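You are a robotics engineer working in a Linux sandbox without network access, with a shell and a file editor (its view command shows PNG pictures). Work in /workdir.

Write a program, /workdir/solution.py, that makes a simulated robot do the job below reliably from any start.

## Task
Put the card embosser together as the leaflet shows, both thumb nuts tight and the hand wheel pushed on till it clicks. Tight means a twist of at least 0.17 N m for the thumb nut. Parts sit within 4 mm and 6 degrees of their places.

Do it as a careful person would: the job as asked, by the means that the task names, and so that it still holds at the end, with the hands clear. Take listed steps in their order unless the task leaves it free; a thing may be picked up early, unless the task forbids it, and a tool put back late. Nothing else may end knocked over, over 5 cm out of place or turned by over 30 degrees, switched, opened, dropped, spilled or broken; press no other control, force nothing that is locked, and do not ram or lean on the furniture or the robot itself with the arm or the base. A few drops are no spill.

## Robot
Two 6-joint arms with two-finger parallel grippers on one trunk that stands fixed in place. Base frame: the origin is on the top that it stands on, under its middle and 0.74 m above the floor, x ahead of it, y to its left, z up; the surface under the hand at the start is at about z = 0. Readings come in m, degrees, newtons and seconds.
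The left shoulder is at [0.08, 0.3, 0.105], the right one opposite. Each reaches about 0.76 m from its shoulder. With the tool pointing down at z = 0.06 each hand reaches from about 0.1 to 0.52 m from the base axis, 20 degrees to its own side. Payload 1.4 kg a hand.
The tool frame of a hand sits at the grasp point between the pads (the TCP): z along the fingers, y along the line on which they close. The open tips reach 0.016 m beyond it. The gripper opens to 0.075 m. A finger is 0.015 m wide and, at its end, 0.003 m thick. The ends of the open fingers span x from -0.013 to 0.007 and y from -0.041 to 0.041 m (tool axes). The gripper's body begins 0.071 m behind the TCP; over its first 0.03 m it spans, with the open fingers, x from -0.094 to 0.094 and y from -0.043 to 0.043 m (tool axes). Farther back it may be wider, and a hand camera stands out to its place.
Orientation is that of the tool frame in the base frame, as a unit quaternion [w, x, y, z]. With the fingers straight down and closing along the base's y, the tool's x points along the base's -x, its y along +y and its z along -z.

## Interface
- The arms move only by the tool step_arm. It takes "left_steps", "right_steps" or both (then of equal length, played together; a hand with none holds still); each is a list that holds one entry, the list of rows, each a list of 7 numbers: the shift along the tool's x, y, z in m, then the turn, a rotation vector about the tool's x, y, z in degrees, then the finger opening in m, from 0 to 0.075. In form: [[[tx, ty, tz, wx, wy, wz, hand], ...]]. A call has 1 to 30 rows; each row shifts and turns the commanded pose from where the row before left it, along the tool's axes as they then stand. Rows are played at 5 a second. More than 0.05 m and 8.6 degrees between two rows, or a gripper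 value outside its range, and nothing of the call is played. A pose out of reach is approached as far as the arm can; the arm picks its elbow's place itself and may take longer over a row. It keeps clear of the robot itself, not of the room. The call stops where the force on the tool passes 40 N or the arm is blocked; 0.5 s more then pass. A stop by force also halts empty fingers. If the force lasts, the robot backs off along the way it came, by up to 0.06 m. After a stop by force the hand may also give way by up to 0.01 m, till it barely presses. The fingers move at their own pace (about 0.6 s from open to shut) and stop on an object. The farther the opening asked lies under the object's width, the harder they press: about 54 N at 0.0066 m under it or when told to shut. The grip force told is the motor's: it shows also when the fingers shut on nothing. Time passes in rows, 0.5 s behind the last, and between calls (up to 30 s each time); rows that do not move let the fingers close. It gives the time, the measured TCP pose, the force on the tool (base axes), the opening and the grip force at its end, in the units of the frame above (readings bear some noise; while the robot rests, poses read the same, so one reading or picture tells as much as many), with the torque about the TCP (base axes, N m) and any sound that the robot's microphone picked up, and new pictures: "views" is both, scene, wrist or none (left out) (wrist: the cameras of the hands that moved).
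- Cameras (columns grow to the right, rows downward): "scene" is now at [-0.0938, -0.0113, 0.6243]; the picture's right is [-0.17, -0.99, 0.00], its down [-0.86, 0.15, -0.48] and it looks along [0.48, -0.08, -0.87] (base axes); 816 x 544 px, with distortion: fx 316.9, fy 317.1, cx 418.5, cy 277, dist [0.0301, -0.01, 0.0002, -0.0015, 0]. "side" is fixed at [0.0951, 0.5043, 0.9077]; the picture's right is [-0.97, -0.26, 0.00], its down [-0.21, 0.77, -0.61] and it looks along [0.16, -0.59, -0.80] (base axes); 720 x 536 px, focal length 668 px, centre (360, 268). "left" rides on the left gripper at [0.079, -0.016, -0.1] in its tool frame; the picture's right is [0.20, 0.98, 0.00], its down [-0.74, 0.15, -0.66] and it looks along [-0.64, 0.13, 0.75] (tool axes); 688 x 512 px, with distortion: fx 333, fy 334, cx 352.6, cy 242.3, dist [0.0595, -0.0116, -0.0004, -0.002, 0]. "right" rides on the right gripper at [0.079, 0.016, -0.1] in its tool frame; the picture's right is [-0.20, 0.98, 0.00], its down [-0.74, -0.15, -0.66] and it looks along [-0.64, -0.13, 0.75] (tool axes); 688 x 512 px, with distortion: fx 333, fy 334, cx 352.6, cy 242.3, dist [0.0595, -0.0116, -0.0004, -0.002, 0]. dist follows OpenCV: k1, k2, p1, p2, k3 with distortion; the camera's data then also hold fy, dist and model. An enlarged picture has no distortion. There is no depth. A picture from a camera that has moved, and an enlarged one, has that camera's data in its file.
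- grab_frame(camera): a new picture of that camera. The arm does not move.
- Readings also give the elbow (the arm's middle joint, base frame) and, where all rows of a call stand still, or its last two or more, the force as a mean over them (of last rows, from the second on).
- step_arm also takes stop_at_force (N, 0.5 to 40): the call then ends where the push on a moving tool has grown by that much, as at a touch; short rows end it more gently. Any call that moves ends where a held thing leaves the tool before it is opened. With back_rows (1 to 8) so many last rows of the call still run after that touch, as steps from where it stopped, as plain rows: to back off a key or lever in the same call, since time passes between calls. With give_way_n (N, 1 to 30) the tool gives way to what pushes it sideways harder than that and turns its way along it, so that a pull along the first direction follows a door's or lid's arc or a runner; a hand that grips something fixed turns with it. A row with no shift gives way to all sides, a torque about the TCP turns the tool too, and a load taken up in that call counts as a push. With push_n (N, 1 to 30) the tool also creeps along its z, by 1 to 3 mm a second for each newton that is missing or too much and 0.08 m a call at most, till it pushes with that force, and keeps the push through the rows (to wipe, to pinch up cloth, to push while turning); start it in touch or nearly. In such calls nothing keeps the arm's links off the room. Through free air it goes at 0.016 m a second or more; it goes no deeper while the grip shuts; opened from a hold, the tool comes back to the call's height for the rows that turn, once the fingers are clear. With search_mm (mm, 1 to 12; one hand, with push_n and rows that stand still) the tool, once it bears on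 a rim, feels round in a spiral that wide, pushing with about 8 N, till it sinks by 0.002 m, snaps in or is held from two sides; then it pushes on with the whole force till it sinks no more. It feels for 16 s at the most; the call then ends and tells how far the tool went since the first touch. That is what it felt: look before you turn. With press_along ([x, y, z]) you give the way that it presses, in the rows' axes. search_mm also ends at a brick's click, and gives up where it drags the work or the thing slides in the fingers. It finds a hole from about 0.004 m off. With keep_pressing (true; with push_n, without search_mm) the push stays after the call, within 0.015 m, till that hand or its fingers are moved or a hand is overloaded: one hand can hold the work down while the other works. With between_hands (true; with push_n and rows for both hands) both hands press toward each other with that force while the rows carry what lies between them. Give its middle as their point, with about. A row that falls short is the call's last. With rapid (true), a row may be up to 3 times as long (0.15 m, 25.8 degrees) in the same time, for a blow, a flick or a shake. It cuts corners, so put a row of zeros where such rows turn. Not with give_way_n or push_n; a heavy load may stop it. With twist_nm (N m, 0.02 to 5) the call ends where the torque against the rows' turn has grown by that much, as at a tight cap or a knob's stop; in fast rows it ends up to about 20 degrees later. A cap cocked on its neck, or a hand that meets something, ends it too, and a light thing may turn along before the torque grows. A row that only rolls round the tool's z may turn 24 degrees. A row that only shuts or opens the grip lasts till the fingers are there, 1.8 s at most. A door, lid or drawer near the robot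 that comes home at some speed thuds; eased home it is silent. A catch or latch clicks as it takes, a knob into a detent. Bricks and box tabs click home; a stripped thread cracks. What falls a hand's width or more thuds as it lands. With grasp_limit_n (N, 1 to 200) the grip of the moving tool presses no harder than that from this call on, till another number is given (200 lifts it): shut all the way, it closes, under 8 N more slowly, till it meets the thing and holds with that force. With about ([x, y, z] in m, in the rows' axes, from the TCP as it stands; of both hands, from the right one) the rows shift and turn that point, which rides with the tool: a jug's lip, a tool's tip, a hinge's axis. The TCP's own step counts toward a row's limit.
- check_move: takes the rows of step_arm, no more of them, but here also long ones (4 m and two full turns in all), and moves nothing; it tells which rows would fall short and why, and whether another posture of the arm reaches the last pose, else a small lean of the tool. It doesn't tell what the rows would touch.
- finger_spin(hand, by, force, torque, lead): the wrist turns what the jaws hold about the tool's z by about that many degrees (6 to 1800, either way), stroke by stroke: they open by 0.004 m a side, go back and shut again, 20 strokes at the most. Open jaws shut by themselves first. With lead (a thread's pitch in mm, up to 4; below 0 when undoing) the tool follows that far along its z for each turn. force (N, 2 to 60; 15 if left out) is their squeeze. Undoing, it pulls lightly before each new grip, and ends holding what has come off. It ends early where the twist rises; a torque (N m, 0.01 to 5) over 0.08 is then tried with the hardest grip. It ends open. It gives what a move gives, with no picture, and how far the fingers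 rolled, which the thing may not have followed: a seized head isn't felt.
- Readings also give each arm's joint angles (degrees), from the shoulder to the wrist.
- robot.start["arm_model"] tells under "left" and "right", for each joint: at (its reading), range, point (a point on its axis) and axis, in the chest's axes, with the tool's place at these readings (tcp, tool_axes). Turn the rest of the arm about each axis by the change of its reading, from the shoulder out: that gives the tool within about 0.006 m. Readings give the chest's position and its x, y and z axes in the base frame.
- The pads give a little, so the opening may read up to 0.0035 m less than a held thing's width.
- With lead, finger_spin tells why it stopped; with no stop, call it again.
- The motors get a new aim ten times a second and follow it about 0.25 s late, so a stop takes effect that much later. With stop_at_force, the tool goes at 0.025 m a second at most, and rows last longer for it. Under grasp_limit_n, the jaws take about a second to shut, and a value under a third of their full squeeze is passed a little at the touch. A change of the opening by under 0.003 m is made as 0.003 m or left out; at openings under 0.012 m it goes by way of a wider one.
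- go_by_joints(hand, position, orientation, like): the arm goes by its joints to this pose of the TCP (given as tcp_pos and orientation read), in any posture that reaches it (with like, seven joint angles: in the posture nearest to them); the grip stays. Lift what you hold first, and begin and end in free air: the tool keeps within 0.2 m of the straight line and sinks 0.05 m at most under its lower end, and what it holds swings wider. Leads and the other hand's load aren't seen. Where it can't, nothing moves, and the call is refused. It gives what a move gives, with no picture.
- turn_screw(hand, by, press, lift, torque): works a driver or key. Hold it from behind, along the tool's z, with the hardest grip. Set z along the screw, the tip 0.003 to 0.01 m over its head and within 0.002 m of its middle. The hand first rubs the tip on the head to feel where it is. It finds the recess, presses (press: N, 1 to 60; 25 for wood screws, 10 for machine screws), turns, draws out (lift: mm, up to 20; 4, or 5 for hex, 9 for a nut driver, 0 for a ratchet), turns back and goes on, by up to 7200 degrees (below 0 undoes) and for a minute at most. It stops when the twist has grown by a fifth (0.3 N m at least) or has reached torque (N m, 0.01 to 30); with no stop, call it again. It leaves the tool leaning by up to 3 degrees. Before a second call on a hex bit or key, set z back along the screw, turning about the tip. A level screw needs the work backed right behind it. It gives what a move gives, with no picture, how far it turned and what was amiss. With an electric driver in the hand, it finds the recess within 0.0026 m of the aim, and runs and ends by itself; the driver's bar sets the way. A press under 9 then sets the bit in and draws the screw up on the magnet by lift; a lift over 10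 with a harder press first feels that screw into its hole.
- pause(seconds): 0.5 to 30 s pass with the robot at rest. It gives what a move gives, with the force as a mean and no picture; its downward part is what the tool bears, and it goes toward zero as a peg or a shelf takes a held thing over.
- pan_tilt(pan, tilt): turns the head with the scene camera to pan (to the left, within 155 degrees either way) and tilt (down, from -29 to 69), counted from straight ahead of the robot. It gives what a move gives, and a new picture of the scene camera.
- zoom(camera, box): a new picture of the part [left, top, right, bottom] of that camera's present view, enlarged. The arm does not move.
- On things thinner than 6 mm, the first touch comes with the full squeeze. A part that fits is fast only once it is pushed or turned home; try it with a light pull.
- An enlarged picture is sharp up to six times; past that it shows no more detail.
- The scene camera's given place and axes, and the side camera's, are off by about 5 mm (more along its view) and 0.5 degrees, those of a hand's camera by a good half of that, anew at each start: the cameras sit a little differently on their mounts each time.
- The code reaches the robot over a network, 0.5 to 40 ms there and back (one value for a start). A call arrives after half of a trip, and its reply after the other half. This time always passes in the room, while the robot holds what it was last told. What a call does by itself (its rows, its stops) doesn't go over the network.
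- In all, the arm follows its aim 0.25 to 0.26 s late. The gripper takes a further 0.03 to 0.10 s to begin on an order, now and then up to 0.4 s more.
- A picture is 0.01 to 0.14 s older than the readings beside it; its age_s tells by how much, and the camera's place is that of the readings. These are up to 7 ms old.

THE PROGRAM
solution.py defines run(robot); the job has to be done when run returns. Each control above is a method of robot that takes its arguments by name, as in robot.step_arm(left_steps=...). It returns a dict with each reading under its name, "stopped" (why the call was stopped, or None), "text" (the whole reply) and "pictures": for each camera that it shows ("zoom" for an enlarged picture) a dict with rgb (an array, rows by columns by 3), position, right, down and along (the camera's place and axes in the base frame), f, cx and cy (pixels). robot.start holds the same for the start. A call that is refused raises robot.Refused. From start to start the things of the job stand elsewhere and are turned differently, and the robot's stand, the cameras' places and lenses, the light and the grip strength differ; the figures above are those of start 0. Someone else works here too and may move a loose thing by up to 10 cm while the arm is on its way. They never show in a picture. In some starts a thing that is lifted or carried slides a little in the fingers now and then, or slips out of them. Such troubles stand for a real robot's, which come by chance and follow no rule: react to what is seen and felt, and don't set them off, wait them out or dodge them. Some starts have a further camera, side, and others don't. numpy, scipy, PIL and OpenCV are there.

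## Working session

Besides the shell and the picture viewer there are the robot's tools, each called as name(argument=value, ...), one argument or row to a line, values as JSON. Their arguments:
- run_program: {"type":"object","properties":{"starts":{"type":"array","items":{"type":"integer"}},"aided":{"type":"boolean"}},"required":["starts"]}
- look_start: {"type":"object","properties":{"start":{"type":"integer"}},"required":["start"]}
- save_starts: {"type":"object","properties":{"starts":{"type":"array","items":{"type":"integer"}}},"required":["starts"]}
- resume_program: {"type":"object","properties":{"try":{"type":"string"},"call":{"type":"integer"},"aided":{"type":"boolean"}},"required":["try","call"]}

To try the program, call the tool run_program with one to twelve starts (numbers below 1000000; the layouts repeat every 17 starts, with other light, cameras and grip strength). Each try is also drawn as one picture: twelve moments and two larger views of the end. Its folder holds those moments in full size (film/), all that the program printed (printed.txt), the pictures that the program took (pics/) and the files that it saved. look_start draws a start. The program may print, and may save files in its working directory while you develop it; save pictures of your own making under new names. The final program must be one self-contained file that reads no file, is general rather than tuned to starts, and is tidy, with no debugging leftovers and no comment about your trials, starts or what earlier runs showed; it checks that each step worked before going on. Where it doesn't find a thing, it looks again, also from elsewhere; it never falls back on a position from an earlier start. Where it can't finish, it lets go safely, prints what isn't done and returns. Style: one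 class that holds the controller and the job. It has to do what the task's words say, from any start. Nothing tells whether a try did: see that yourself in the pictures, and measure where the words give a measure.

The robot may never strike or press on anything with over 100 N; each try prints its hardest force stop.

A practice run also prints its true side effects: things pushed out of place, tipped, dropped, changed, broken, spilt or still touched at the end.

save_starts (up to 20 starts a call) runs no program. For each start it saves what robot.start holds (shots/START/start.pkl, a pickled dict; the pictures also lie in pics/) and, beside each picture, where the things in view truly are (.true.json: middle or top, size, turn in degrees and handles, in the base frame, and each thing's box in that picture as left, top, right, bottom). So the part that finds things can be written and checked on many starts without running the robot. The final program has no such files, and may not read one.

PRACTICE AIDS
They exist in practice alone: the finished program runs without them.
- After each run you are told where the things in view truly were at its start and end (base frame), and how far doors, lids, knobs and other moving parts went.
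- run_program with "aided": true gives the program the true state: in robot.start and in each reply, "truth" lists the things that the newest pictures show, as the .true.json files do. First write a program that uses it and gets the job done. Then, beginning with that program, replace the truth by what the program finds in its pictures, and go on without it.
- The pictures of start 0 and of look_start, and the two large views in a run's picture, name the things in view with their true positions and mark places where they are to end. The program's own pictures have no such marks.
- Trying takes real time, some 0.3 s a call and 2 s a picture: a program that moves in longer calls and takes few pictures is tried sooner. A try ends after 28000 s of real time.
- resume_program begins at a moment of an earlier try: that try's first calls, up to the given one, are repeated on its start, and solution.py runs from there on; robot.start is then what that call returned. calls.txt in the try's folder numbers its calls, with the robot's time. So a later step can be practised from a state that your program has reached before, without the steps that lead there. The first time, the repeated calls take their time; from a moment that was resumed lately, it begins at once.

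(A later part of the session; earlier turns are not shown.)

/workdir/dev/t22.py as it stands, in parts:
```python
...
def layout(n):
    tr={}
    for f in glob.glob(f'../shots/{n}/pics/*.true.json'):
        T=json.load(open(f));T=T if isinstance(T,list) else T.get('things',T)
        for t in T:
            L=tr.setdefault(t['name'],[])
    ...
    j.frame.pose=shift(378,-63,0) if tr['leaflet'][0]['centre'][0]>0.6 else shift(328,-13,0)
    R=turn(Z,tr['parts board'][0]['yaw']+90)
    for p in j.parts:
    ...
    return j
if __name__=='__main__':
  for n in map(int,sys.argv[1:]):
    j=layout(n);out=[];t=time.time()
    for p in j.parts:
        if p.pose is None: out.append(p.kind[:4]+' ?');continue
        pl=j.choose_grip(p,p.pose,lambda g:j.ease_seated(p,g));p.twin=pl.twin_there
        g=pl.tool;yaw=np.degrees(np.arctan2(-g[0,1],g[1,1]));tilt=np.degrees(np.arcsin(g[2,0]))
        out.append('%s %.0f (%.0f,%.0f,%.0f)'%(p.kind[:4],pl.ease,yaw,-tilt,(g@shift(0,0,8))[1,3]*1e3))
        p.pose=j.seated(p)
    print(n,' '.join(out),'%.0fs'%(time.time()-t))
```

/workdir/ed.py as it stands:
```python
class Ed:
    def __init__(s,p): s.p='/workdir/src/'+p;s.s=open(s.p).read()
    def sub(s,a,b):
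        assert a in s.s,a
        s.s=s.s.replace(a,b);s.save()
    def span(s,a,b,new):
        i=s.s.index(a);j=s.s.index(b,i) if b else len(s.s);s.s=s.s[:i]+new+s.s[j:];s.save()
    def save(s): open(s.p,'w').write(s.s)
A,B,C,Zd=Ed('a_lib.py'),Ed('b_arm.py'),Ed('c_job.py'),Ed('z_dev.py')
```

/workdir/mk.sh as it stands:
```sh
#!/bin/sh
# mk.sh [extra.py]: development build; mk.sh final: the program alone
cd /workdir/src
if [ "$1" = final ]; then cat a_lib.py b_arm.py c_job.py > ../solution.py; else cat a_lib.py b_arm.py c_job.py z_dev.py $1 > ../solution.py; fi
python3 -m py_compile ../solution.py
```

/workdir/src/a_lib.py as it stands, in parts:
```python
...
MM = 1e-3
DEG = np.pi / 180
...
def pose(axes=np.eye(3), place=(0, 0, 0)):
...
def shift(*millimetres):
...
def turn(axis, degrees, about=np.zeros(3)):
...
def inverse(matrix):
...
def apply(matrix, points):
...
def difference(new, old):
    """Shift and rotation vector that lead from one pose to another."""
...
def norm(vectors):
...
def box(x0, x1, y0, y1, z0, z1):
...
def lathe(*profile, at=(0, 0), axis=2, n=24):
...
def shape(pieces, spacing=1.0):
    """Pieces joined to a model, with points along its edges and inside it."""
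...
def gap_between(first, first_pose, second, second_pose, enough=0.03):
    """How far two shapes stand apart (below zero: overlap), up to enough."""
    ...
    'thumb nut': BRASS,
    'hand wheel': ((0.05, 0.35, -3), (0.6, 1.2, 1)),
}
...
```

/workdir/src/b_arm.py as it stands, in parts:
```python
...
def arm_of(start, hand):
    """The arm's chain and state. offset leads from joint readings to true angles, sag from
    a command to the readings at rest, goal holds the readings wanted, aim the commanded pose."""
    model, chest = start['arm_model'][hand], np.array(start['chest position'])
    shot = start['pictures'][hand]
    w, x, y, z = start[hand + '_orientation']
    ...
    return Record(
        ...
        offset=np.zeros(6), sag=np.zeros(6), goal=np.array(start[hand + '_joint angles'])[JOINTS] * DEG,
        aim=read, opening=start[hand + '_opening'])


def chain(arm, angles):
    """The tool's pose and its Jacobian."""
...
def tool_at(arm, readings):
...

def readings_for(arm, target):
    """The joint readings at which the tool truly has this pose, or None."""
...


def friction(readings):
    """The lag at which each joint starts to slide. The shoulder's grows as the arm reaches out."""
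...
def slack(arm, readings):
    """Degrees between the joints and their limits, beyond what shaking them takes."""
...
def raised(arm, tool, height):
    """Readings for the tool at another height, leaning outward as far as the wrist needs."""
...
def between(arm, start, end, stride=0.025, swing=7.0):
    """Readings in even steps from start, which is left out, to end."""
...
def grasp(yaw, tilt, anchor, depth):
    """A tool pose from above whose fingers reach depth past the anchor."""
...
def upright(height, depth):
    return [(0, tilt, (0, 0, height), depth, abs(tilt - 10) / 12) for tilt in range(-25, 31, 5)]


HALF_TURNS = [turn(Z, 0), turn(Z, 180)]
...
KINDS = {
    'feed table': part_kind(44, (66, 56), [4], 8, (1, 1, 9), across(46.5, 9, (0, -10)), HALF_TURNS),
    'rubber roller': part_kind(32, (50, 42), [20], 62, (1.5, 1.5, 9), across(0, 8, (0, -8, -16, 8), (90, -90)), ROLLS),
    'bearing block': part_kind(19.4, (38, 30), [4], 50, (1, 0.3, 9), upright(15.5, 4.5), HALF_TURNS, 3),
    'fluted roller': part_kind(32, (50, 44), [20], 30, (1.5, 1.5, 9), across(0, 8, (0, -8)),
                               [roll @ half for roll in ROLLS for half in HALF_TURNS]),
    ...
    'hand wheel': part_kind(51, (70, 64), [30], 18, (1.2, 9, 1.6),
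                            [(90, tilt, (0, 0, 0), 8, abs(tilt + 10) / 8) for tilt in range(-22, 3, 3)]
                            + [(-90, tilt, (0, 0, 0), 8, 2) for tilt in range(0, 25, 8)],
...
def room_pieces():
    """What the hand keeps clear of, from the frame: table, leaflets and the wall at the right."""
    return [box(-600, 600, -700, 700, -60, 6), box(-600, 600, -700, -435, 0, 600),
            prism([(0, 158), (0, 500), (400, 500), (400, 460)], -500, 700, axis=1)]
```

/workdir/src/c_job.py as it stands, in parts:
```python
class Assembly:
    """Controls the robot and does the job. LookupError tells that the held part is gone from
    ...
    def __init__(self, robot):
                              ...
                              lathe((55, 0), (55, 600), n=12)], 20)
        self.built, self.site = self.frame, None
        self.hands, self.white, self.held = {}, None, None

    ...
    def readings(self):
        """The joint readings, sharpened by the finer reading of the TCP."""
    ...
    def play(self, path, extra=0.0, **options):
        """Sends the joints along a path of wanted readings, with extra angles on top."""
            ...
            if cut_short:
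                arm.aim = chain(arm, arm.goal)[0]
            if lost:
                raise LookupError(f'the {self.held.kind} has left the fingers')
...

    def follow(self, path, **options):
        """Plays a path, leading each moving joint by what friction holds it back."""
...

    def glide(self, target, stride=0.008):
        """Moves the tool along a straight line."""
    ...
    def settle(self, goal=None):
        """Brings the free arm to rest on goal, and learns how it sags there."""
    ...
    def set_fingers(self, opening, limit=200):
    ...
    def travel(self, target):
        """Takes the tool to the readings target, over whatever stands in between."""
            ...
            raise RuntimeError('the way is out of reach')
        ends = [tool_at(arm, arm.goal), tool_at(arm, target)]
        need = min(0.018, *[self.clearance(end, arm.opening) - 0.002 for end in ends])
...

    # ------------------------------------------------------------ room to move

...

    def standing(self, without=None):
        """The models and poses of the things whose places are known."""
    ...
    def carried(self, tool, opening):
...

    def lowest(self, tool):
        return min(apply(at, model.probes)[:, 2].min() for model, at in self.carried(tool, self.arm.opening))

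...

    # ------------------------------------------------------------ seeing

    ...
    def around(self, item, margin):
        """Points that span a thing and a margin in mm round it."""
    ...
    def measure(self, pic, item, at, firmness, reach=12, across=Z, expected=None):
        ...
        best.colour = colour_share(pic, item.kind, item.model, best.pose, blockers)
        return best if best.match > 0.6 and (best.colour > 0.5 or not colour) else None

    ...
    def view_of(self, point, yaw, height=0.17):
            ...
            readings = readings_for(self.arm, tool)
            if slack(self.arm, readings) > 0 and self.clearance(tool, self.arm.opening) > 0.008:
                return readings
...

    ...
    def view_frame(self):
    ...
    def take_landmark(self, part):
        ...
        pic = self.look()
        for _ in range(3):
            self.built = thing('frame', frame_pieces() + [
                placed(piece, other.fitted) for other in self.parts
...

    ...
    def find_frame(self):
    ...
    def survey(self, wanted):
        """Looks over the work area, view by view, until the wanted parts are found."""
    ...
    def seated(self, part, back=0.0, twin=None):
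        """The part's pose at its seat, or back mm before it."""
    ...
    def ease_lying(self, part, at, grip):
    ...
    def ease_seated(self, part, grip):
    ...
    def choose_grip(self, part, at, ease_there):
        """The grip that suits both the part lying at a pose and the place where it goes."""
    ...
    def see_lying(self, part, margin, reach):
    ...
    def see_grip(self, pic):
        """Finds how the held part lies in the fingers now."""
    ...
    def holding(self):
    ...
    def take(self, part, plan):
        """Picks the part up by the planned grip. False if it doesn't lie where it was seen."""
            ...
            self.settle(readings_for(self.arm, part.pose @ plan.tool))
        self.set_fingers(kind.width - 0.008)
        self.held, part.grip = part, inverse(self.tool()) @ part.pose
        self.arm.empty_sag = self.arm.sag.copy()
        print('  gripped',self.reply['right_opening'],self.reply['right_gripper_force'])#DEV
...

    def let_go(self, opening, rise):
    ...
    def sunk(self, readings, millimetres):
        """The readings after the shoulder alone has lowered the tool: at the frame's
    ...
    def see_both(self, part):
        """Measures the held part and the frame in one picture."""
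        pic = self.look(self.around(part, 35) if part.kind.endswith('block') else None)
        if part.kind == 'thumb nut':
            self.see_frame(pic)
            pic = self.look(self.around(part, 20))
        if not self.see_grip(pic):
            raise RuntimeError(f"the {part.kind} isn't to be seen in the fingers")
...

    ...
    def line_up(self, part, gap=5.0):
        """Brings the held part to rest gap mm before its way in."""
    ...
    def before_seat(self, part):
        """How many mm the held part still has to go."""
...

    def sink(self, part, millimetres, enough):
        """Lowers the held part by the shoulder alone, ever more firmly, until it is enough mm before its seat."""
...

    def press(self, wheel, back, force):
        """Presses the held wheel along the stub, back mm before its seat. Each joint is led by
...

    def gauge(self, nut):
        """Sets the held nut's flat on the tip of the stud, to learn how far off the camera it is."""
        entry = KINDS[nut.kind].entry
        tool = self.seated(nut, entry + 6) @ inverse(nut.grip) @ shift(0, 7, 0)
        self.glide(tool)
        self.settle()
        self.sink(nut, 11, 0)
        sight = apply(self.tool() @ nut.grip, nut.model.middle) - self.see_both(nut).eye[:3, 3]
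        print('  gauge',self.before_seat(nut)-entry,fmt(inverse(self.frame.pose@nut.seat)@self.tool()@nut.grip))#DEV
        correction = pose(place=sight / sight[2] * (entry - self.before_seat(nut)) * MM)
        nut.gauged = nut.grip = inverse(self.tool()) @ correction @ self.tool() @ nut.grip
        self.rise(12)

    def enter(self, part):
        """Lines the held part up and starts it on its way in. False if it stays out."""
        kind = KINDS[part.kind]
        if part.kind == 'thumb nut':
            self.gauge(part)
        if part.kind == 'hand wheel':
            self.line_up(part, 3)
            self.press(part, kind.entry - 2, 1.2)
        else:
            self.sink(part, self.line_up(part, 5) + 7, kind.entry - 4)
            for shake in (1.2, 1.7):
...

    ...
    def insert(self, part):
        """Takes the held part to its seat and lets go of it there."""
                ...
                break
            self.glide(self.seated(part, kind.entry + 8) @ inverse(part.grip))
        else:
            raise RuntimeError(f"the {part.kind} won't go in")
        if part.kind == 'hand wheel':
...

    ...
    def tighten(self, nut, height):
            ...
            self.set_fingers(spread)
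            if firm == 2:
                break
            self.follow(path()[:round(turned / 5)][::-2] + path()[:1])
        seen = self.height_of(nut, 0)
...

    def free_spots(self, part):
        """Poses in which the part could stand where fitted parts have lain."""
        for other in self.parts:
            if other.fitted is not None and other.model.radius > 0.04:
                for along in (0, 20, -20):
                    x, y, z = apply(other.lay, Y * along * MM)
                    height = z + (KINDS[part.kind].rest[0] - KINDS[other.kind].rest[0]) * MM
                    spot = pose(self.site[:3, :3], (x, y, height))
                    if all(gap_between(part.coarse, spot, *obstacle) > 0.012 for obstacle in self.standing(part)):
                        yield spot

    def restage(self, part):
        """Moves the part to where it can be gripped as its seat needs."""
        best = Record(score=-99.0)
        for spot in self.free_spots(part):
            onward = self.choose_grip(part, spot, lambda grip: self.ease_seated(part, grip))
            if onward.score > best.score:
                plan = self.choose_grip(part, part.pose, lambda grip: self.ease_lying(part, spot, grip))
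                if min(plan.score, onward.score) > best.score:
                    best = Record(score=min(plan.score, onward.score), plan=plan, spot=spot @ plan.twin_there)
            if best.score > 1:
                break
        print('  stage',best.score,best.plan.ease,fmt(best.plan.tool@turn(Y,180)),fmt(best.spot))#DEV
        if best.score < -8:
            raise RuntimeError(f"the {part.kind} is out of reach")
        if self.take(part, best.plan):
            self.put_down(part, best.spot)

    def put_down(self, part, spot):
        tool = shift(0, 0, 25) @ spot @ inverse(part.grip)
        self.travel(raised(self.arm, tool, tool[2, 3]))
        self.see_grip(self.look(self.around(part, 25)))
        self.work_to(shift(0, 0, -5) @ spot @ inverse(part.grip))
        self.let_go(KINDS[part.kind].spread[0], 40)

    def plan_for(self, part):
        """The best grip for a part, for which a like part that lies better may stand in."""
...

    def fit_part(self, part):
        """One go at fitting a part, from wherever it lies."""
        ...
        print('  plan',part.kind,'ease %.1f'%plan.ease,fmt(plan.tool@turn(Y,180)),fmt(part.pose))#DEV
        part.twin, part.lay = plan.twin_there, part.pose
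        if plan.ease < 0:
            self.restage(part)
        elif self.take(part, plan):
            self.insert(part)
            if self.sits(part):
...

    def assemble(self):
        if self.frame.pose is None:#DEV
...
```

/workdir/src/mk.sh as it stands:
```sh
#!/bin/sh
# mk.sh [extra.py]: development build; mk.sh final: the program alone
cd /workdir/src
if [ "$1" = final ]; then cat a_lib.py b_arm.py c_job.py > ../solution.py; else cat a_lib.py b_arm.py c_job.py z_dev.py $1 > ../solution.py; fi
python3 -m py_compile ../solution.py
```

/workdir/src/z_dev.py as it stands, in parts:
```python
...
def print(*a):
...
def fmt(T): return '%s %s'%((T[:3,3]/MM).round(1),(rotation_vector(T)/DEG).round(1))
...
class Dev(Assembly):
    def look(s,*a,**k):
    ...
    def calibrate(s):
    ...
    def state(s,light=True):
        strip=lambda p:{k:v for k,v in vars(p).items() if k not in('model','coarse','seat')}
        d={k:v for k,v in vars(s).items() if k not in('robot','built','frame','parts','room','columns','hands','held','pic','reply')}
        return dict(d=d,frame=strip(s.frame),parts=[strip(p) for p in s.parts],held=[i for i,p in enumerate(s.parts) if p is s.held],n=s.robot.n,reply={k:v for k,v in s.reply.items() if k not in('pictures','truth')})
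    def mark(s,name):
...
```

View /workdir/v/a.png

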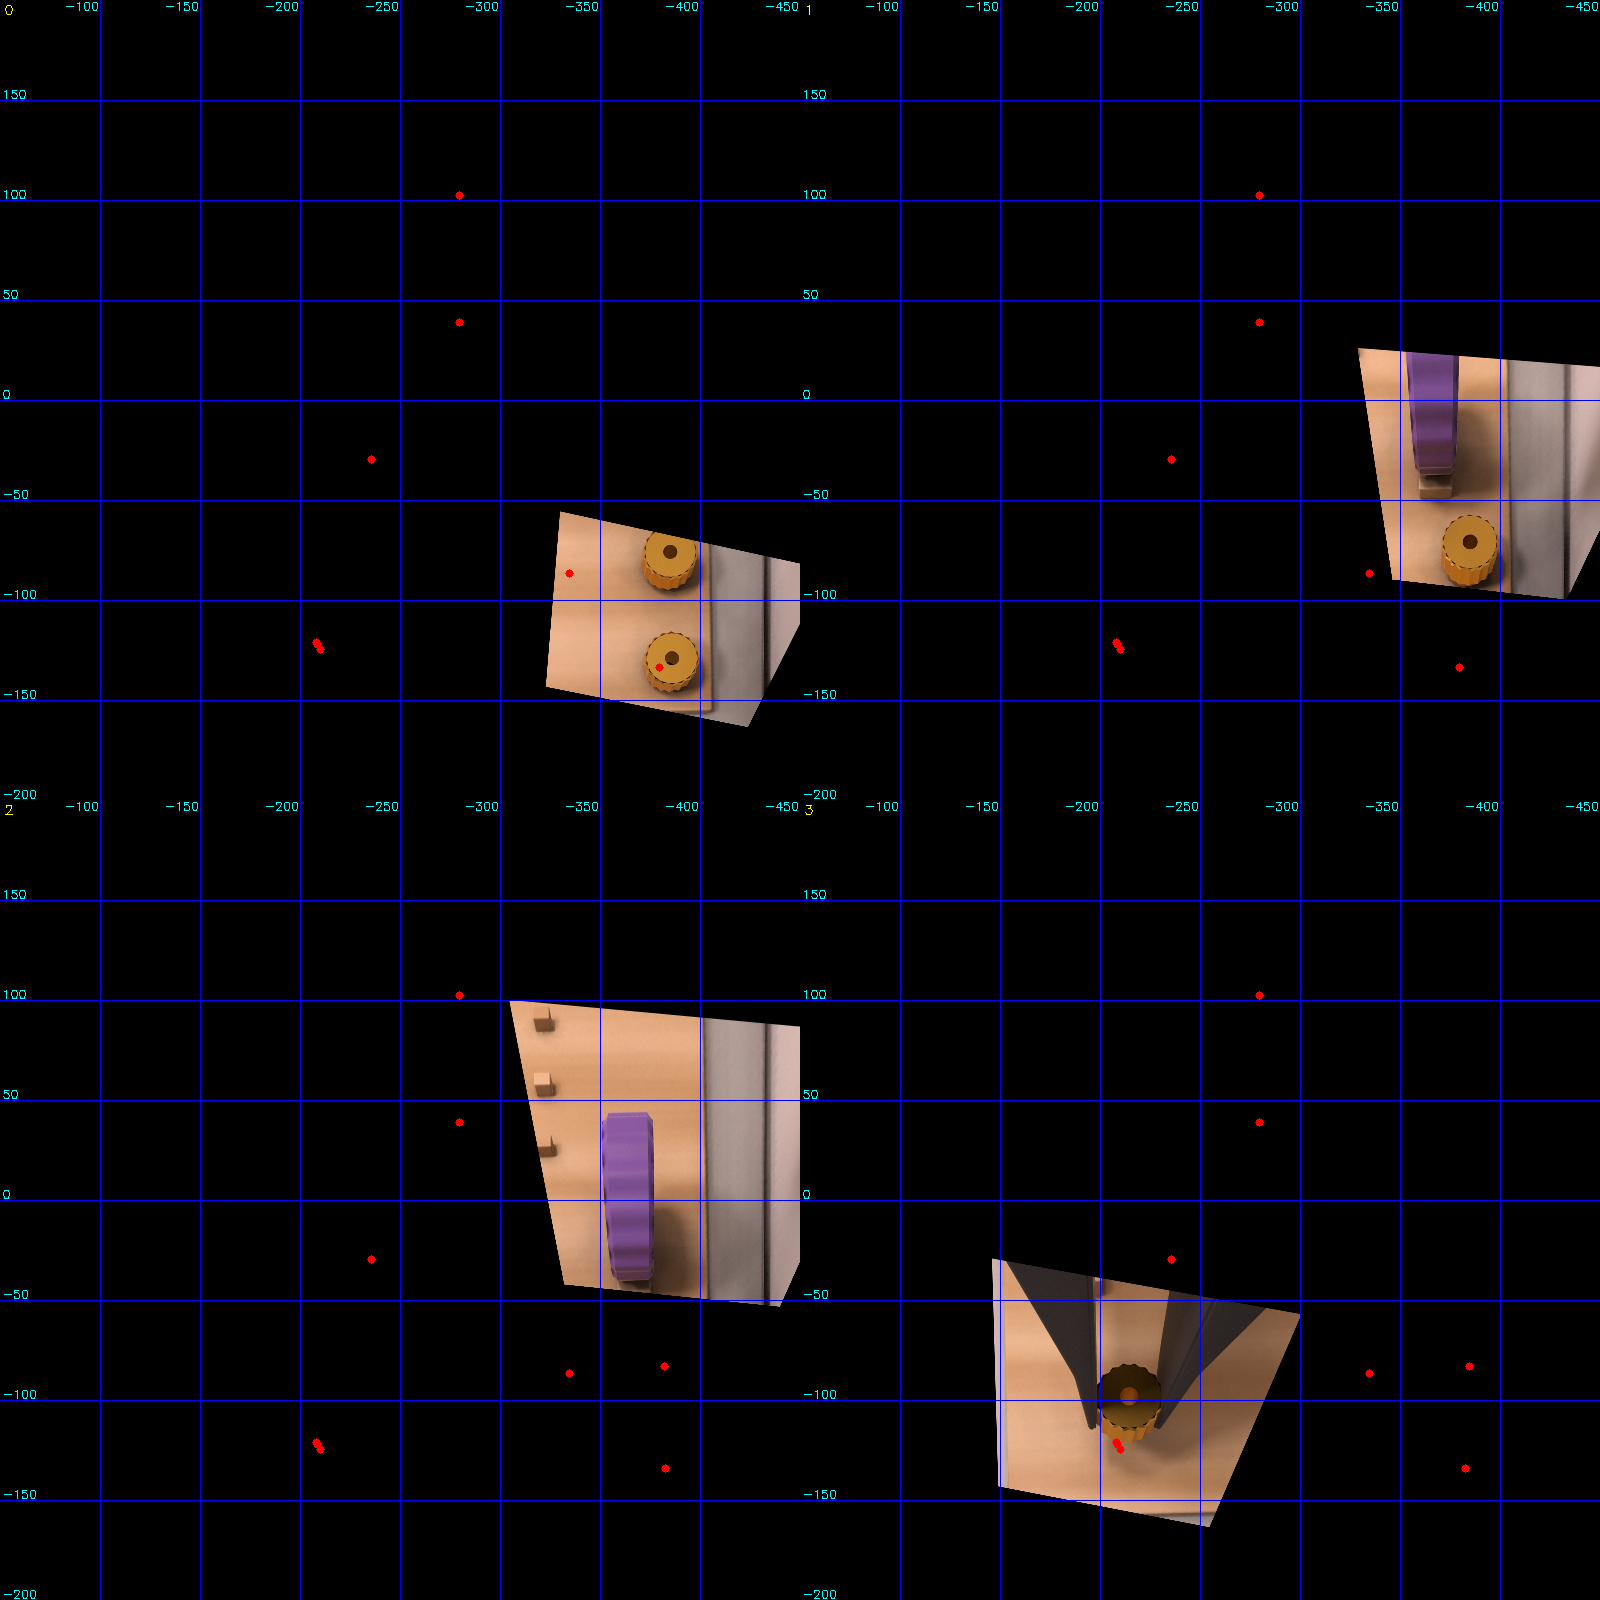

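```bash
cd /workdir && cp -r src src_038 && python3 - <<'E'
from ed import *
# ---- arm
B.sub('''    """The arm's chain and state. offset leads from joint readings to true angles, sag from
    a command to the readings at rest, goal holds the readings wanted, aim the commanded pose."""''',
'''    """The arm's chain and state. offset leads from joint readings to true angles, sag from
    a command to the readings at rest. goal holds the readings wanted, and aim the commanded
    pose, which is known only roughly while the arm is adrift."""''')
B.sub("aim=read, opening=","aim=read, adrift=True, opening=")
B.sub('''def readings_for(arm, target):''','''def motor_at(arm, readings):
    """The pose of the wrist's motor, which stands out from the forearm's end along its z."""
    link = np.eye(4)
    for axis, point, angle in zip(arm.axes[:4], arm.points, readings + arm.offset - arm.zero):
        link = link @ turn(axis, angle / DEG, point)
    return link @ pose(np.c_[arm.axes[3], np.cross(arm.axes[3], arm.axes[4]), -arm.axes[4]], arm.points[4])


def readings_for(arm, target):''')
B.sub("box(-600, 600, -700, 700, -60, 6)","box(-600, 600, -700, 700, -60, 0)")
A.sub("'hand wheel': ((0.05, 0.35, -3), (0.6, 1.2, 1)),","'hand wheel': ((-0.02, 0.2, -3), (0.6, 1.2, 1)),")
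# ---- job
C.sub('''        self.built, self.site''','''        self.motor = shape([lathe((35, 0), (35, 62), n=16)], 20)
        self.built, self.site''')
C.sub("                arm.aim = chain(arm, arm.goal)[0]\n            if lost:","                arm.aim, arm.adrift = chain(arm, arm.goal)[0], True\n            if lost:")
C.sub('''    def follow(self, path, **options):''','''    def moor(self):
        """Sets the commanded pose anew, by a move of the joints, if a stop has left it unknown."""
        arm = self.arm
        if arm.adrift:
            aim = chain(arm, arm.goal)[0]
            try:
                self.reply = self.robot.go_by_joints(
                    hand=arm.hand, position=aim[:3, 3].tolist(), like=np.insert(arm.goal / DEG, 2, 0).tolist(),
                    orientation=np.roll(Rotation.from_matrix(aim[:3, :3]).as_quat(), 1).tolist())
            except self.robot.Refused as refusal:
                print('  moor refused',refusal)#DEV
                return
            print('  moored',(self.readings()-arm.goal)/DEG)#DEV
            arm.aim, arm.sag, arm.adrift = aim, np.zeros(6), False

    def follow(self, path, **options):''')
C.span("        ends = [tool_at(arm, arm.goal), tool_at(arm, target)]","    # ------------------------------------------------------------ room to move",
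'''        self.moor()
        ends = [tool_at(arm, arm.goal), tool_at(arm, target)]
        need = min(0.018, *[self.clearance(end, arm.opening) - 0.002 for end in (arm.goal, target)])
        low = max(end[2, 3] for end in ends)
        best = Record(gap=min(need, 0) - 0.002, stops=None)
        for height in np.arange(low, max(low, 0.26) + 0.01, 0.02):
            up, down = [[first] + [raised(arm, end, z) for z in np.linspace(
                end[2, 3], height, int((height - end[2, 3]) / 0.02 + 0.9) + 1)[1:]]
                for first, end in zip((arm.goal, target), ends)]
            if any(readings is None for readings in up + down):
                continue
            over = between(arm, up[-1], down[-1])
            if len(over) <= 3 or min(self.lowest(readings) for readings in over) > 0.07:
                gap = min(self.clearance(readings, arm.opening) for readings in over)
                if gap > best.gap:
                    best = Record(gap=gap, stops=up + down[::-1])
                if gap > need:
                    break
        if best.stops is None:
            raise RuntimeError('there is no clear way')
        self.follow([step for a, b in zip(best.stops, best.stops[1:]) for step in between(arm, a, b)])

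''')
C.span("    def lowest(self, tool):","    # ------------------------------------------------------------ seeing",
'''    def lowest(self, readings):
        movers = self.carried(tool_at(self.arm, readings), self.arm.opening)
        return min(apply(at, model.probes)[:, 2].min() for model, at in movers)

    def clearance(self, readings, opening, loaded=True, without=None):
        """The least gap, up to 20 mm, that the hand and its load leave to what stands around."""
        least, obstacles = 0.02, self.standing(without) + [(self.columns, np.eye(4))]
        if self.site is not None:
            obstacles.append((self.room, self.site))
            least = gap_between(self.motor, motor_at(self.arm, readings), *obstacles[-1], least)
        for mover in self.carried(tool_at(self.arm, readings), opening)[:2 if loaded else 1]:
            for obstacle in obstacles:
                least = gap_between(*mover, *obstacle, least)
        return least

    def ease(self, tools, opening, without=None):
        """How comfortably the empty hand takes these poses, in degrees or mm to spare."""
        least, postures = 4.0, []
        for tool in tools:
            postures.append(readings_for(self.arm, tool))
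            least = min(least, slack(self.arm, postures[-1]))
            if least < -3:
                return least
        return min(least, *[self.clearance(readings, opening, False, without) / MM for readings in postures])

''')
C.sub("self.clearance(tool, self.arm.opening) > 0.008","self.clearance(readings, self.arm.opening) > 0.008")
C.sub("return best if best.match > 0.6 and (best.colour > 0.5 or not colour) else None",
      "return best if best.match > 0.6 and (best.colour > 0.5 or not colour or item is self.held) else None")
# take
C.span("        for _ in range(3):\n            if not self.see_lying(part, 15, 8):","        self.set_fingers(kind.width - 0.008)",
'''        for attempt in range(4):
            if not self.see_lying(part, 15, 8):
                part.pose = None
                self.rise(50)
                return False
            miss = difference(part.pose @ plan.tool, self.tool())
            print('  grasp miss',miss[:3]/MM,miss[3:]/DEG)#DEV
            if norm(miss[:3]) < (1.5 + 0.5 * attempt) * MM and norm(miss[3:]) < (2 + 0.5 * attempt) * DEG:
                break
            self.settle(readings_for(self.arm, part.pose @ plan.tool))
        else:
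            self.rise(50)
            return False
''')
C.sub("        self.held, part.grip = part, inverse(self.tool()) @ part.pose\n","        self.held, part.lay, part.grip = part, part.pose, inverse(self.tool()) @ part.pose\n")
C.sub("        part.twin, part.lay = plan.twin_there, part.pose\n","        part.twin = plan.twin_there\n")
# sink, gauge
C.span("    def sink(self, part, millimetres, enough):","    def press(self, wheel",
'''    def sink(self, millimetres, far_enough=lambda: False):
        """Lowers the tool by the shoulder alone, ever more firmly, until it is far enough down."""
        goal = self.sunk(self.arm.goal, millimetres)
        for lead in (0.1, 0.7, 1.3):
            self.play([goal] * 3, np.eye(6)[1] * (friction(goal) + lead * DEG))
            if far_enough():
                return

''')
C.sub("self.sink(part, self.line_up(part, 5) + 7, kind.entry - 4)","self.sink(self.line_up(part, 5) + 7, lambda: self.before_seat(part) < kind.entry - 4)")
C.span("    def gauge(self, nut):","    def enter(self, part):",
'''    def gauge(self, nut):
        """Sets the held nut's flat on the tip of the stud, to learn how far off the camera it is."""
        entry = KINDS[nut.kind].entry
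        for _ in range(3):
            self.glide(self.seated(nut, entry + 6) @ inverse(nut.grip) @ shift(0, 7, 0))
            self.settle()
            self.sink(11)
            eye = self.see_both(nut).eye[:3, 3]
            at = self.tool() @ nut.grip
            sight, rise = apply(at, nut.model.middle) - eye, entry - self.before_seat(nut)
            at = pose(place=sight / sight[2] * rise * MM) @ at
            aside = norm((inverse(self.seated(nut)) @ at)[:2, 3]) / MM
            print('  gauge %.1f aside %.1f'%(-rise,aside))#DEV
            if 4.5 < aside < 9.5 and abs(rise) < 3:
                nut.gauged = nut.grip = inverse(self.tool()) @ at
            self.rise(12)
            if nut.gauged is not None:
                return

''')
C.sub("        if part.kind == 'thumb nut':\n            self.gauge(part)\n","        if part.kind == 'thumb nut':\n            part.gauged = None\n            self.gauge(part)\n")
C.sub("            if firm == 2:\n                break\n","            self.moor()\n            if firm == 2:\n                break\n")
C.sub('''            self.glide(self.seated(part, kind.entry + 8) @ inverse(part.grip))
''','''            self.glide(self.seated(part, kind.entry + 8) @ inverse(part.grip))
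            self.moor()
''')
# restage
C.span("    def free_spots(self, part):","    def plan_for(self, part):",
'''    def free_spots(self, part):
        """Poses in which the part could stand where fitted parts have lain flat on the board."""
        for other in self.parts:
            if other.fitted is not None and KINDS[other.kind].rest == [4]:
                for along in (0, 20, -20) if other.kind == 'feed table' else (0,):
                    x, y, z = apply(other.lay, Y * along * MM)
                    spot = pose(self.site[:3, :3], (x, y, z + (KINDS[part.kind].rest[0] - 4) * MM))
                    if all(gap_between(part.coarse, spot, *obstacle) > 0.012 for obstacle in self.standing(part)):
                        yield spot

    def staging_for(self, part):
        """The best way to move the part to where it can be gripped as its seat needs."""
        best = Record(score=-99.0, ease=-99.0)
        for spot in self.free_spots(part):
            onward = self.choose_grip(part, spot, lambda grip: self.ease_seated(part, grip))
            if onward.score > best.score:
                plan = self.choose_grip(part, part.pose, lambda grip: self.ease_lying(part, spot, grip))
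                if min(plan.score, onward.score) > best.score:
                    best = Record(score=min(plan.score, onward.score), ease=min(plan.ease, onward.ease), plan=plan,
                                  spot=spot @ plan.twin_there)
            if best.score > 0.5:
                break
        return best

    def put_down(self, part, spot):
        """Stands the held part on a spot."""
        tool = shift(0, 0, 25) @ spot @ inverse(part.grip)
        self.travel(raised(self.arm, tool, tool[2, 3]))
        self.see_grip(self.look(self.around(part, 25)))
        self.glide(shift(0, 0, 6) @ spot @ inverse(part.grip))
        self.settle()
        self.sink(7)
        self.let_go(KINDS[part.kind].spread[0], 40)

''')
C.span("        if plan.ease < 0:\n            self.restage(part)","            self.insert(part)",
'''        staging = self.staging_for(part) if plan.ease < 0 else None
        if staging: print('  stage','%.1f'%staging.ease,staging.ease>-99 and (fmt(staging.plan.tool@turn(Y,180)),fmt(staging.spot)))#DEV
        if staging and staging.ease > plan.ease + 1:
            if self.take(part, staging.plan):
                self.put_down(part, staging.spot)
        elif plan.ease < -6:
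            raise RuntimeError(f'the {part.kind} is out of reach')
        elif self.take(part, plan):
''')
C.span("    def assemble(self):",None,
'''    def recover(self, part):
        """Frees the hand after trouble with a part: it goes back to where it lay."""
        if self.held and self.holding():
            self.rise(KINDS[part.kind].entry + 15 if part.kind != 'hand wheel' else 0)
            self.put_down(part, part.lay)
        elif self.held:
            self.let_go(self.arm.opening, 40)
            part.pose = None

    def assemble(self):
        if self.frame.pose is None:#DEV
            self.find_frame()
            self.calibrate()
            self.survey(self.parts)
        for part in self.parts:
            for _ in range(8):
                if part.fitted is not None:
                    break
                self.mark(part.kind)#DEV
                try:
                    self.fit_part(part)
                except (LookupError, RuntimeError) as trouble:
                    if type(trouble) not in (LookupError,RuntimeError): raise#DEV
                    print('TROUBLE',trouble)
                    self.mark('trouble')#DEV
                    self.recover(part)
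            if part.fitted is None:
                raise RuntimeError(f"the {part.kind} can't be fitted")

    def run(self):
        self.assemble()
        self.view_frame()


def run(robot):
    Assembly(robot).run()
''')
Zd.sub("'room','columns',","'room','columns','motor',")
E
./mk.sh && cd dev && sed -i 's/^    R=turn(Z,tr/    j.site=j.frame.pose;R=turn(Z,tr/' t22.py && python3 - <<'E'
s=open('t22.py').read()
s=s[:s.index("if __name__")]+'''if __name__=='__main__':
  for n in map(int,sys.argv[1:]):
    j=layout(n);out=[];t=time.time()
    for p in j.parts:
        if p.pose is None: out.append(p.kind[:4]+' ?');p.fitted=p.seat;p.lay=shift(900,0,0);continue
        pl=j.plan_for(p);e='%.1f'%pl.ease
        if pl.ease<0: e+='>%.1f'%j.staging_for(p).ease
        p.twin=pl.twin_there
        g=pl.tool;yaw=np.degrees(np.arctan2(-g[0,1],g[1,1]));tilt=np.degrees(np.arcsin(g[2,0]))
        out.append('%s %s'%(p.kind[:3],e)+(' (%.0f,%.0f)'%(yaw,-tilt) if p.kind[0] in 'th' else ''))
        p.lay=p.pose;p.pose=j.seated(p);p.fitted=p.seat
    print(n,'S' if j.site[0,3]<.35 else 'U',' '.join(out),'%.0fs'%(time.time()-t),flush=True)
'''
open('t22.py','w').write(s)
E
(python3 t22.py 0 1 2 3 4 5 6 7 8 > /tmp/a.txt 2>&1 & python3 t22.py 9 10 11 12 13 14 15 16 > /tmp/b.txt 2>&1; wait); cat /tmp/a.txt /tmp/b.txt
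```

```text
0 U fee 4.0 rub 3.9 bea 3.6 bea 3.1 flu 4.0 pre 1.7 pre -12.0>2.2 bri 4.0 thu 4.0 (-0,10) thu 3.8 (-0,20) han 3.3 (90,-10) 2s
1 U fee 4.0 rub 3.9 bea 3.6 bea 3.1 flu 4.0 pre -1.2>2.6 pre -12.0>2.2 bri 4.0 thu 4.0 (-0,10) thu 4.0 (-0,20) han 3.3 (90,-10) 3s
2 S fee 4.0 rub 3.7 bea 3.3 bea -0.5>2.4 flu 4.0 pre -9.8>1.9 pre -0.5>2.2 bri 4.0 thu 3.3 (-0,-10) thu 3.2 (-0,-25) han 0.2 (90,-10) 9s
3 U fee 4.0 rub 3.9 bea 3.6 bea 3.1 flu 4.0 pre 2.6 pre -11.6>2.2 bri 4.0 thu 4.0 (-0,10) thu 4.0 (-0,20) han 3.3 (90,-10) 2s
4 U fee 4.0 rub 3.9 bea 3.6 bea 3.1 flu 4.0 pre 2.6 pre -1.6>2.2 bri 4.0 thu 3.1 (-0,5) thu 2.9 (-0,30) han 3.3 (90,-10) 5s
5 S fee 4.0 rub 3.6 bea 0.8 bea -0.6>2.3 flu 4.0 pre -11.2>-3.0 pre -0.5>2.2 bri 4.0 thu 3.7 (-0,5) thu 2.9 (-0,25) han 0.3 (90,-10) 7s
6 U fee 4.0 rub 3.9 bea 3.6 bea 3.1 flu 4.0 pre 0.3 pre -12.1>2.2 bri 4.0 thu 4.0 (-0,10) thu 4.0 (-0,20) han 3.3 (90,-10) 2s
7 U fee 4.0 rub 3.9 bea 3.6 bear ? flu 4.0 pre 2.6 pre -12.0>2.2 bri 4.0 thu 4.0 (-0,10) thu 4.0 (-0,20) han 3.3 (90,-10) 2s
8 U fee 4.0 rub 3.9 bea 3.6 bea 3.1 flu 4.0 pre 2.6 pre -11.6>2.2 bri 4.0 thu 4.0 (-0,10) thu 4.0 (-0,20) han 3.3 (90,-10) 2s
9 U fee 4.0 rub 3.9 bea 3.6 bea 3.1 flu 4.0 pre -1.3>2.6 pre -12.2>2.2 bri 4.0 thu 4.0 (-0,10) thu 4.0 (-0,20) han 3.3 (90,-10) 3s
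10 U fee 4.0 rub 3.9 bea 3.6 bea 3.1 flu 4.0 pre 2.6 pre -2.2>2.2 bri 4.0 thu 4.0 (-0,10) thu 2.7 (-0,25) han 3.3 (90,-10) 4s
11 U fee 4.0 rub 3.9 bea 3.6 bea -2.1>3.1 flu 4.0 pre -8.0>2.6 pre -11.6>2.2 bri 4.0 thu 4.0 (-0,10) thu 3.8 (-0,20) han 3.3 (90,-10) 3s
12 U fee 4.0 rub 3.9 bea 3.6 bea 3.1 flu 4.0 pre 2.3 pre -10.8>2.2 bri 4.0 thu 4.0 (-0,10) thu 4.0 (-0,20) han 3.3 (90,-10) 2s
13 S fee 4.0 rub 3.6 bea 3.6 bea -4.5>2.3 flu 4.0 pre 2.6 pre -2.7>2.2 bri 4.0 thu 3.8 (-0,10) thu 3.4 (-0,20) han 1.7 (90,-7) 3s
14 S fee 4.0 rub 3.6 bea 3.9 bea -0.5>2.3 flu 4.0 pre -9.9>2.6 pre -0.5>2.2 bri 4.0 thu 3.3 (-0,-10) thu 3.3 (-0,-25) han -0.9>1.7 (90,-13) 9s
15 U fee 4.0 rub 3.9 bea 3.6 bear ? flu 4.0 pre 2.6 pre -12.0>2.2 bri 4.0 thu 3.1 (-0,5) thu 3.9 (-0,30) han 3.3 (90,-10) 4s
16 U fee 4.0 rub 3.9 bea 3.6 bea 3.1 flu 4.0 pre 2.6 pre -8.1>2.2 bri 4.0 thu 3.0 (-0,5) thu 3.9 (-0,30) han 3.3 (90,-10) 4s
```

```bash
cd /workdir/dev && cat > t48.py <<'E'
exec(open('t22.py').read().split("if __name__")[0])
j=layout(5)
for p in j.parts[:5]: p.lay=p.pose;p.twin=np.eye(4);p.pose=j.seated(p);p.fitted=p.seat
for p in j.parts[5:7]:
  print(fmt(p.pose))
  for g in KINDS[p.kind].grips:
    out=[]
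    for tw in HALF_TURNS:
        rs=[readings_for(j.arm,shift(0,0,up)@p.pose@tw@g.tool) for up in (0,14,30)]
        out.append('%6.1f %6.1f'%(min(slack(j.arm,r) for r in rs),min(j.clearance(r,.038,False,p)/MM if r is not None else -99 for r in rs)))
    print('%4.0f'%-np.degrees(np.arcsin(g.tool[2,0])),out,'seat %.1f'%j.ease_seated(p,g.tool)[0])
for s in j.free_spots(p): print(fmt(s),j.choose_grip(p,s,lambda g:j.ease_seated(p,g)).ease,j.choose_grip(p,p.pose,lambda g:j.ease_lying(p,s,g)).ease,j.choose_grip(p,j.parts[5].pose,lambda g:j.ease_lying(p,s,g)).ease)
E
python3 t48.py
```

```text
[ 188. -333.    6.] [ 0.  0. -2.]
  10 ['  24.4  -49.2', ' -51.1  -40.0'] seat 2.6
   5 ['  22.7  -49.4', ' -48.9  -49.5'] seat 2.9
  15 ['  22.4  -49.3', ' -52.9  -28.5'] seat 2.2
   0 ['  20.8  -39.2', ' -46.1  -39.6'] seat 1.1
  20 ['  19.6  -49.3', ' -54.4  -16.4'] seat 1.6
  -5 ['  18.8  -29.0', ' -42.5  -42.5'] seat -4.3
  25 ['  17.0  -49.3', ' -55.6   -3.7'] seat 1.1
 -10 ['  16.7  -18.1', ' -37.6  -49.3'] seat -9.9
  30 ['  14.5  -49.8', ' -56.7    7.7'] seat 0.6
 -15 ['  14.4   -6.6', ' -30.5  -47.9'] seat -13.9
 -20 ['  12.1   -3.0', ' -19.9  -49.0'] seat -12.4
 -25 ['   9.7   -9.7', '  -3.3  -46.6'] seat -11.2
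[ 189. -288.    6.] [ 0.  0. -2.]
  10 ['  24.1  -32.8', ' -56.4  -40.3'] seat -4.1
   5 ['  22.5  -32.9', ' -55.1  -48.5'] seat -9.4
  15 ['  22.1  -32.9', ' -57.5  -28.9'] seat 2.2
   0 ['  20.6  -29.9', ' -53.3  -38.9'] seat -7.4
  20 ['  19.3  -32.9', ' -58.5  -17.0'] seat 1.6
  -5 ['  18.7  -22.6', ' -51.0  -42.8'] seat -5.7
  25 ['  16.7  -35.9', ' -59.2   -4.5'] seat 1.1
 -10 ['  16.5  -13.8', ' -47.7  -48.4'] seat -4.2
  30 ['  14.1  -48.7', ' -59.9    7.2'] seat 0.6
 -15 ['  14.3   -2.5', ' -42.6  -48.2'] seat -2.8
 -20 ['  12.0    9.2', ' -33.8  -48.2'] seat -1.6
 -25 ['   9.6   10.6', ' -16.3  -45.8'] seat -0.5
[ 206. -207.    6.] [0. 0. 0.] 2.212014715682536 4.0 -2.966261939384179
[ 206.7 -187.     6. ] [0. 0. 0.] 2.212014715682536 4.0 -2.966261939384179
[ 205.3 -227.     6. ] [0. 0. 0.] 2.212014715682536 4.0 -2.966261939384179
[ 234.  -335.     5.5] [0. 0. 0.] -5.713341897596463 -8.69229203013741 -8.69229203013741
[ 236.  -290.     5.5] [0. 0. 0.] -0.5324435745810371 4.0 -2.966261939384179
```

```bash
cd /workdir/dev && cat >> t48.py <<'E'
print()
p=j.parts[5]
for tilt in (-15,-18,-20,-22,-25,-30):
  for up in (0,14,30):
    r=readings_for(j.arm,shift(0,0,up)@p.pose@grasp(0,tilt,(0,0,14),4));h=(j.hand(.038),tool_at(j.arm,r))
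    print(tilt,up,'motor %.1f'%(gap_between(j.motor,motor_at(j.arm,r),j.room,j.site)/MM),'col %.1f'%(gap_between(*h,j.columns,np.eye(4))/MM),'room %.1f'%(gap_between(*h,j.room,j.site)/MM),[(q.kind[:3],round(gap_between(*h,q.coarse,q.pose)/MM)) for q in j.parts if q is not p and gap_between(*h,q.coarse,q.pose)<.015],(r/DEG).round())
E
python3 t48.py | tail -18
```

```text
-15 0 motor 30.0 col -6.6 room 14.7 [('pre', 11), ('thu', 10), ('thu', 15), ('han', 5)] [ -9.  -1. 132.  63.  92.  -7.]
-15 14 motor 30.0 col -6.6 room 28.7 [('pre', 12), ('thu', 12)] [ -9.  -3. 130.  67.  92.  -7.]
-15 30 motor 30.0 col -6.6 room 30.0 [] [ -9.  -4. 128.  71.  92.  -7.]
-18 0 motor 30.0 col 0.5 room 14.5 [('pre', 11), ('thu', 10), ('thu', 13), ('han', 1)] [ -9.   2. 131.  65.  92.  -7.]
-18 14 motor 30.0 col 0.5 room 28.5 [('pre', 12), ('thu', 12), ('han', 14)] [ -9.   1. 129.  69.  92.  -7.]
-18 30 motor 30.0 col 0.5 room 30.0 [] [ -9.  -1. 126.  72.  92.  -7.]
-20 0 motor 30.0 col 5.3 room 14.4 [('pre', 11), ('thu', 10), ('thu', 12), ('han', -3)] [ -9.   4. 129.  66.  92.  -7.]
-20 14 motor 30.0 col 5.3 room 28.4 [('pre', 12), ('thu', 12), ('han', 10)] [ -9.   3. 128.  70.  92.  -7.]
-20 30 motor 30.0 col 3.8 room 30.0 [] [ -9.   1. 125.  73.  92.  -7.]
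-22 0 motor 30.0 col 10.1 room 14.2 [('pre', 11), ('thu', 10), ('thu', 12), ('han', -6)] [ -9.   6. 128.  67.  93.  -6.]
-22 14 motor 30.0 col 10.1 room 28.2 [('pre', 12), ('thu', 12), ('han', 7)] [ -9.   5. 126.  70.  93.  -6.]
-22 30 motor 30.0 col 7.6 room 30.0 [] [ -9.   3. 124.  74.  93.  -6.]
-25 0 motor 30.0 col 17.4 room 14.1 [('pre', 11), ('thu', 10), ('thu', 10), ('han', -10)] [ -9.  10. 127.  69.  93.  -6.]
-25 14 motor 30.0 col 16.7 room 28.1 [('pre', 11), ('thu', 12), ('han', 2)] [ -9.   8. 125.  72.  93.  -6.]
-25 30 motor 30.0 col 13.1 room 30.0 [] [ -9.   6. 123.  76.  93.  -6.]
-30 0 motor 30.0 col 26.7 room 13.8 [('pre', 10), ('bri', 10), ('thu', 10), ('thu', 8), ('han', -17)] [ -8.  15. 124.  71.  93.  -5.]
-30 14 motor 30.0 col 26.6 room 27.8 [('pre', 11), ('thu', 11), ('han', -7)] [ -8.  13. 122.  75.  93.  -5.]
-30 30 motor 30.0 col 23.1 room 30.0 [('han', 7)] [ -8.  11. 120.  78.  93.  -5.]
```

```bash
cd /workdir && python3 - <<'E'
from ed import *
B.sub("for tilt in range(-25, 31, 5)]","for tilt in (-25, -18, *range(-15, 31, 5))]")
B.sub("[(90, tilt, (0, 0, 0), 8, abs(tilt + 10) / 8) for tilt in range(-22, 3, 3)]","[(90, tilt, (0, y, 0), 8, abs(tilt + 10) / 8 + y / 5)\n                             for tilt in range(-22, 3, 3) for y in (0, 3)]")
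E
./mk.sh && cd dev && (python3 t22.py 2 5 > /tmp/a.txt 2>&1 & python3 t22.py 13 14 > /tmp/b.txt 2>&1; wait); cat /tmp/a.txt /tmp/b.txt
```

```text
2 S fee 4.0 rub 3.7 bea 3.3 bea -0.5>2.4 flu 4.0 pre -9.8>1.9 pre -0.5>2.2 bri 4.0 thu 3.3 (-0,-10) thu 3.2 (-0,-25) han 2.3 (90,-10) 10s
5 S fee 4.0 rub 3.6 bea 0.8 bea -0.6>2.3 flu 4.0 pre -11.2>0.5 pre -0.5>2.2 bri 4.0 thu 3.7 (-0,5) thu 2.9 (-0,25) han 2.3 (90,-10) 8s
13 S fee 4.0 rub 3.6 bea 3.6 bea -4.5>2.3 flu 4.0 pre 2.6 pre -2.0>2.2 bri 4.0 thu 3.8 (-0,10) thu 3.4 (-0,20) han 2.3 (90,-10) 4s
14 S fee 4.0 rub 3.6 bea 3.9 bea -0.5>2.3 flu 4.0 pre -9.9>2.6 pre -0.5>2.2 bri 4.0 thu 3.3 (-0,-10) thu 3.3 (-0,-25) han 1.2 (90,-13) 9s
```

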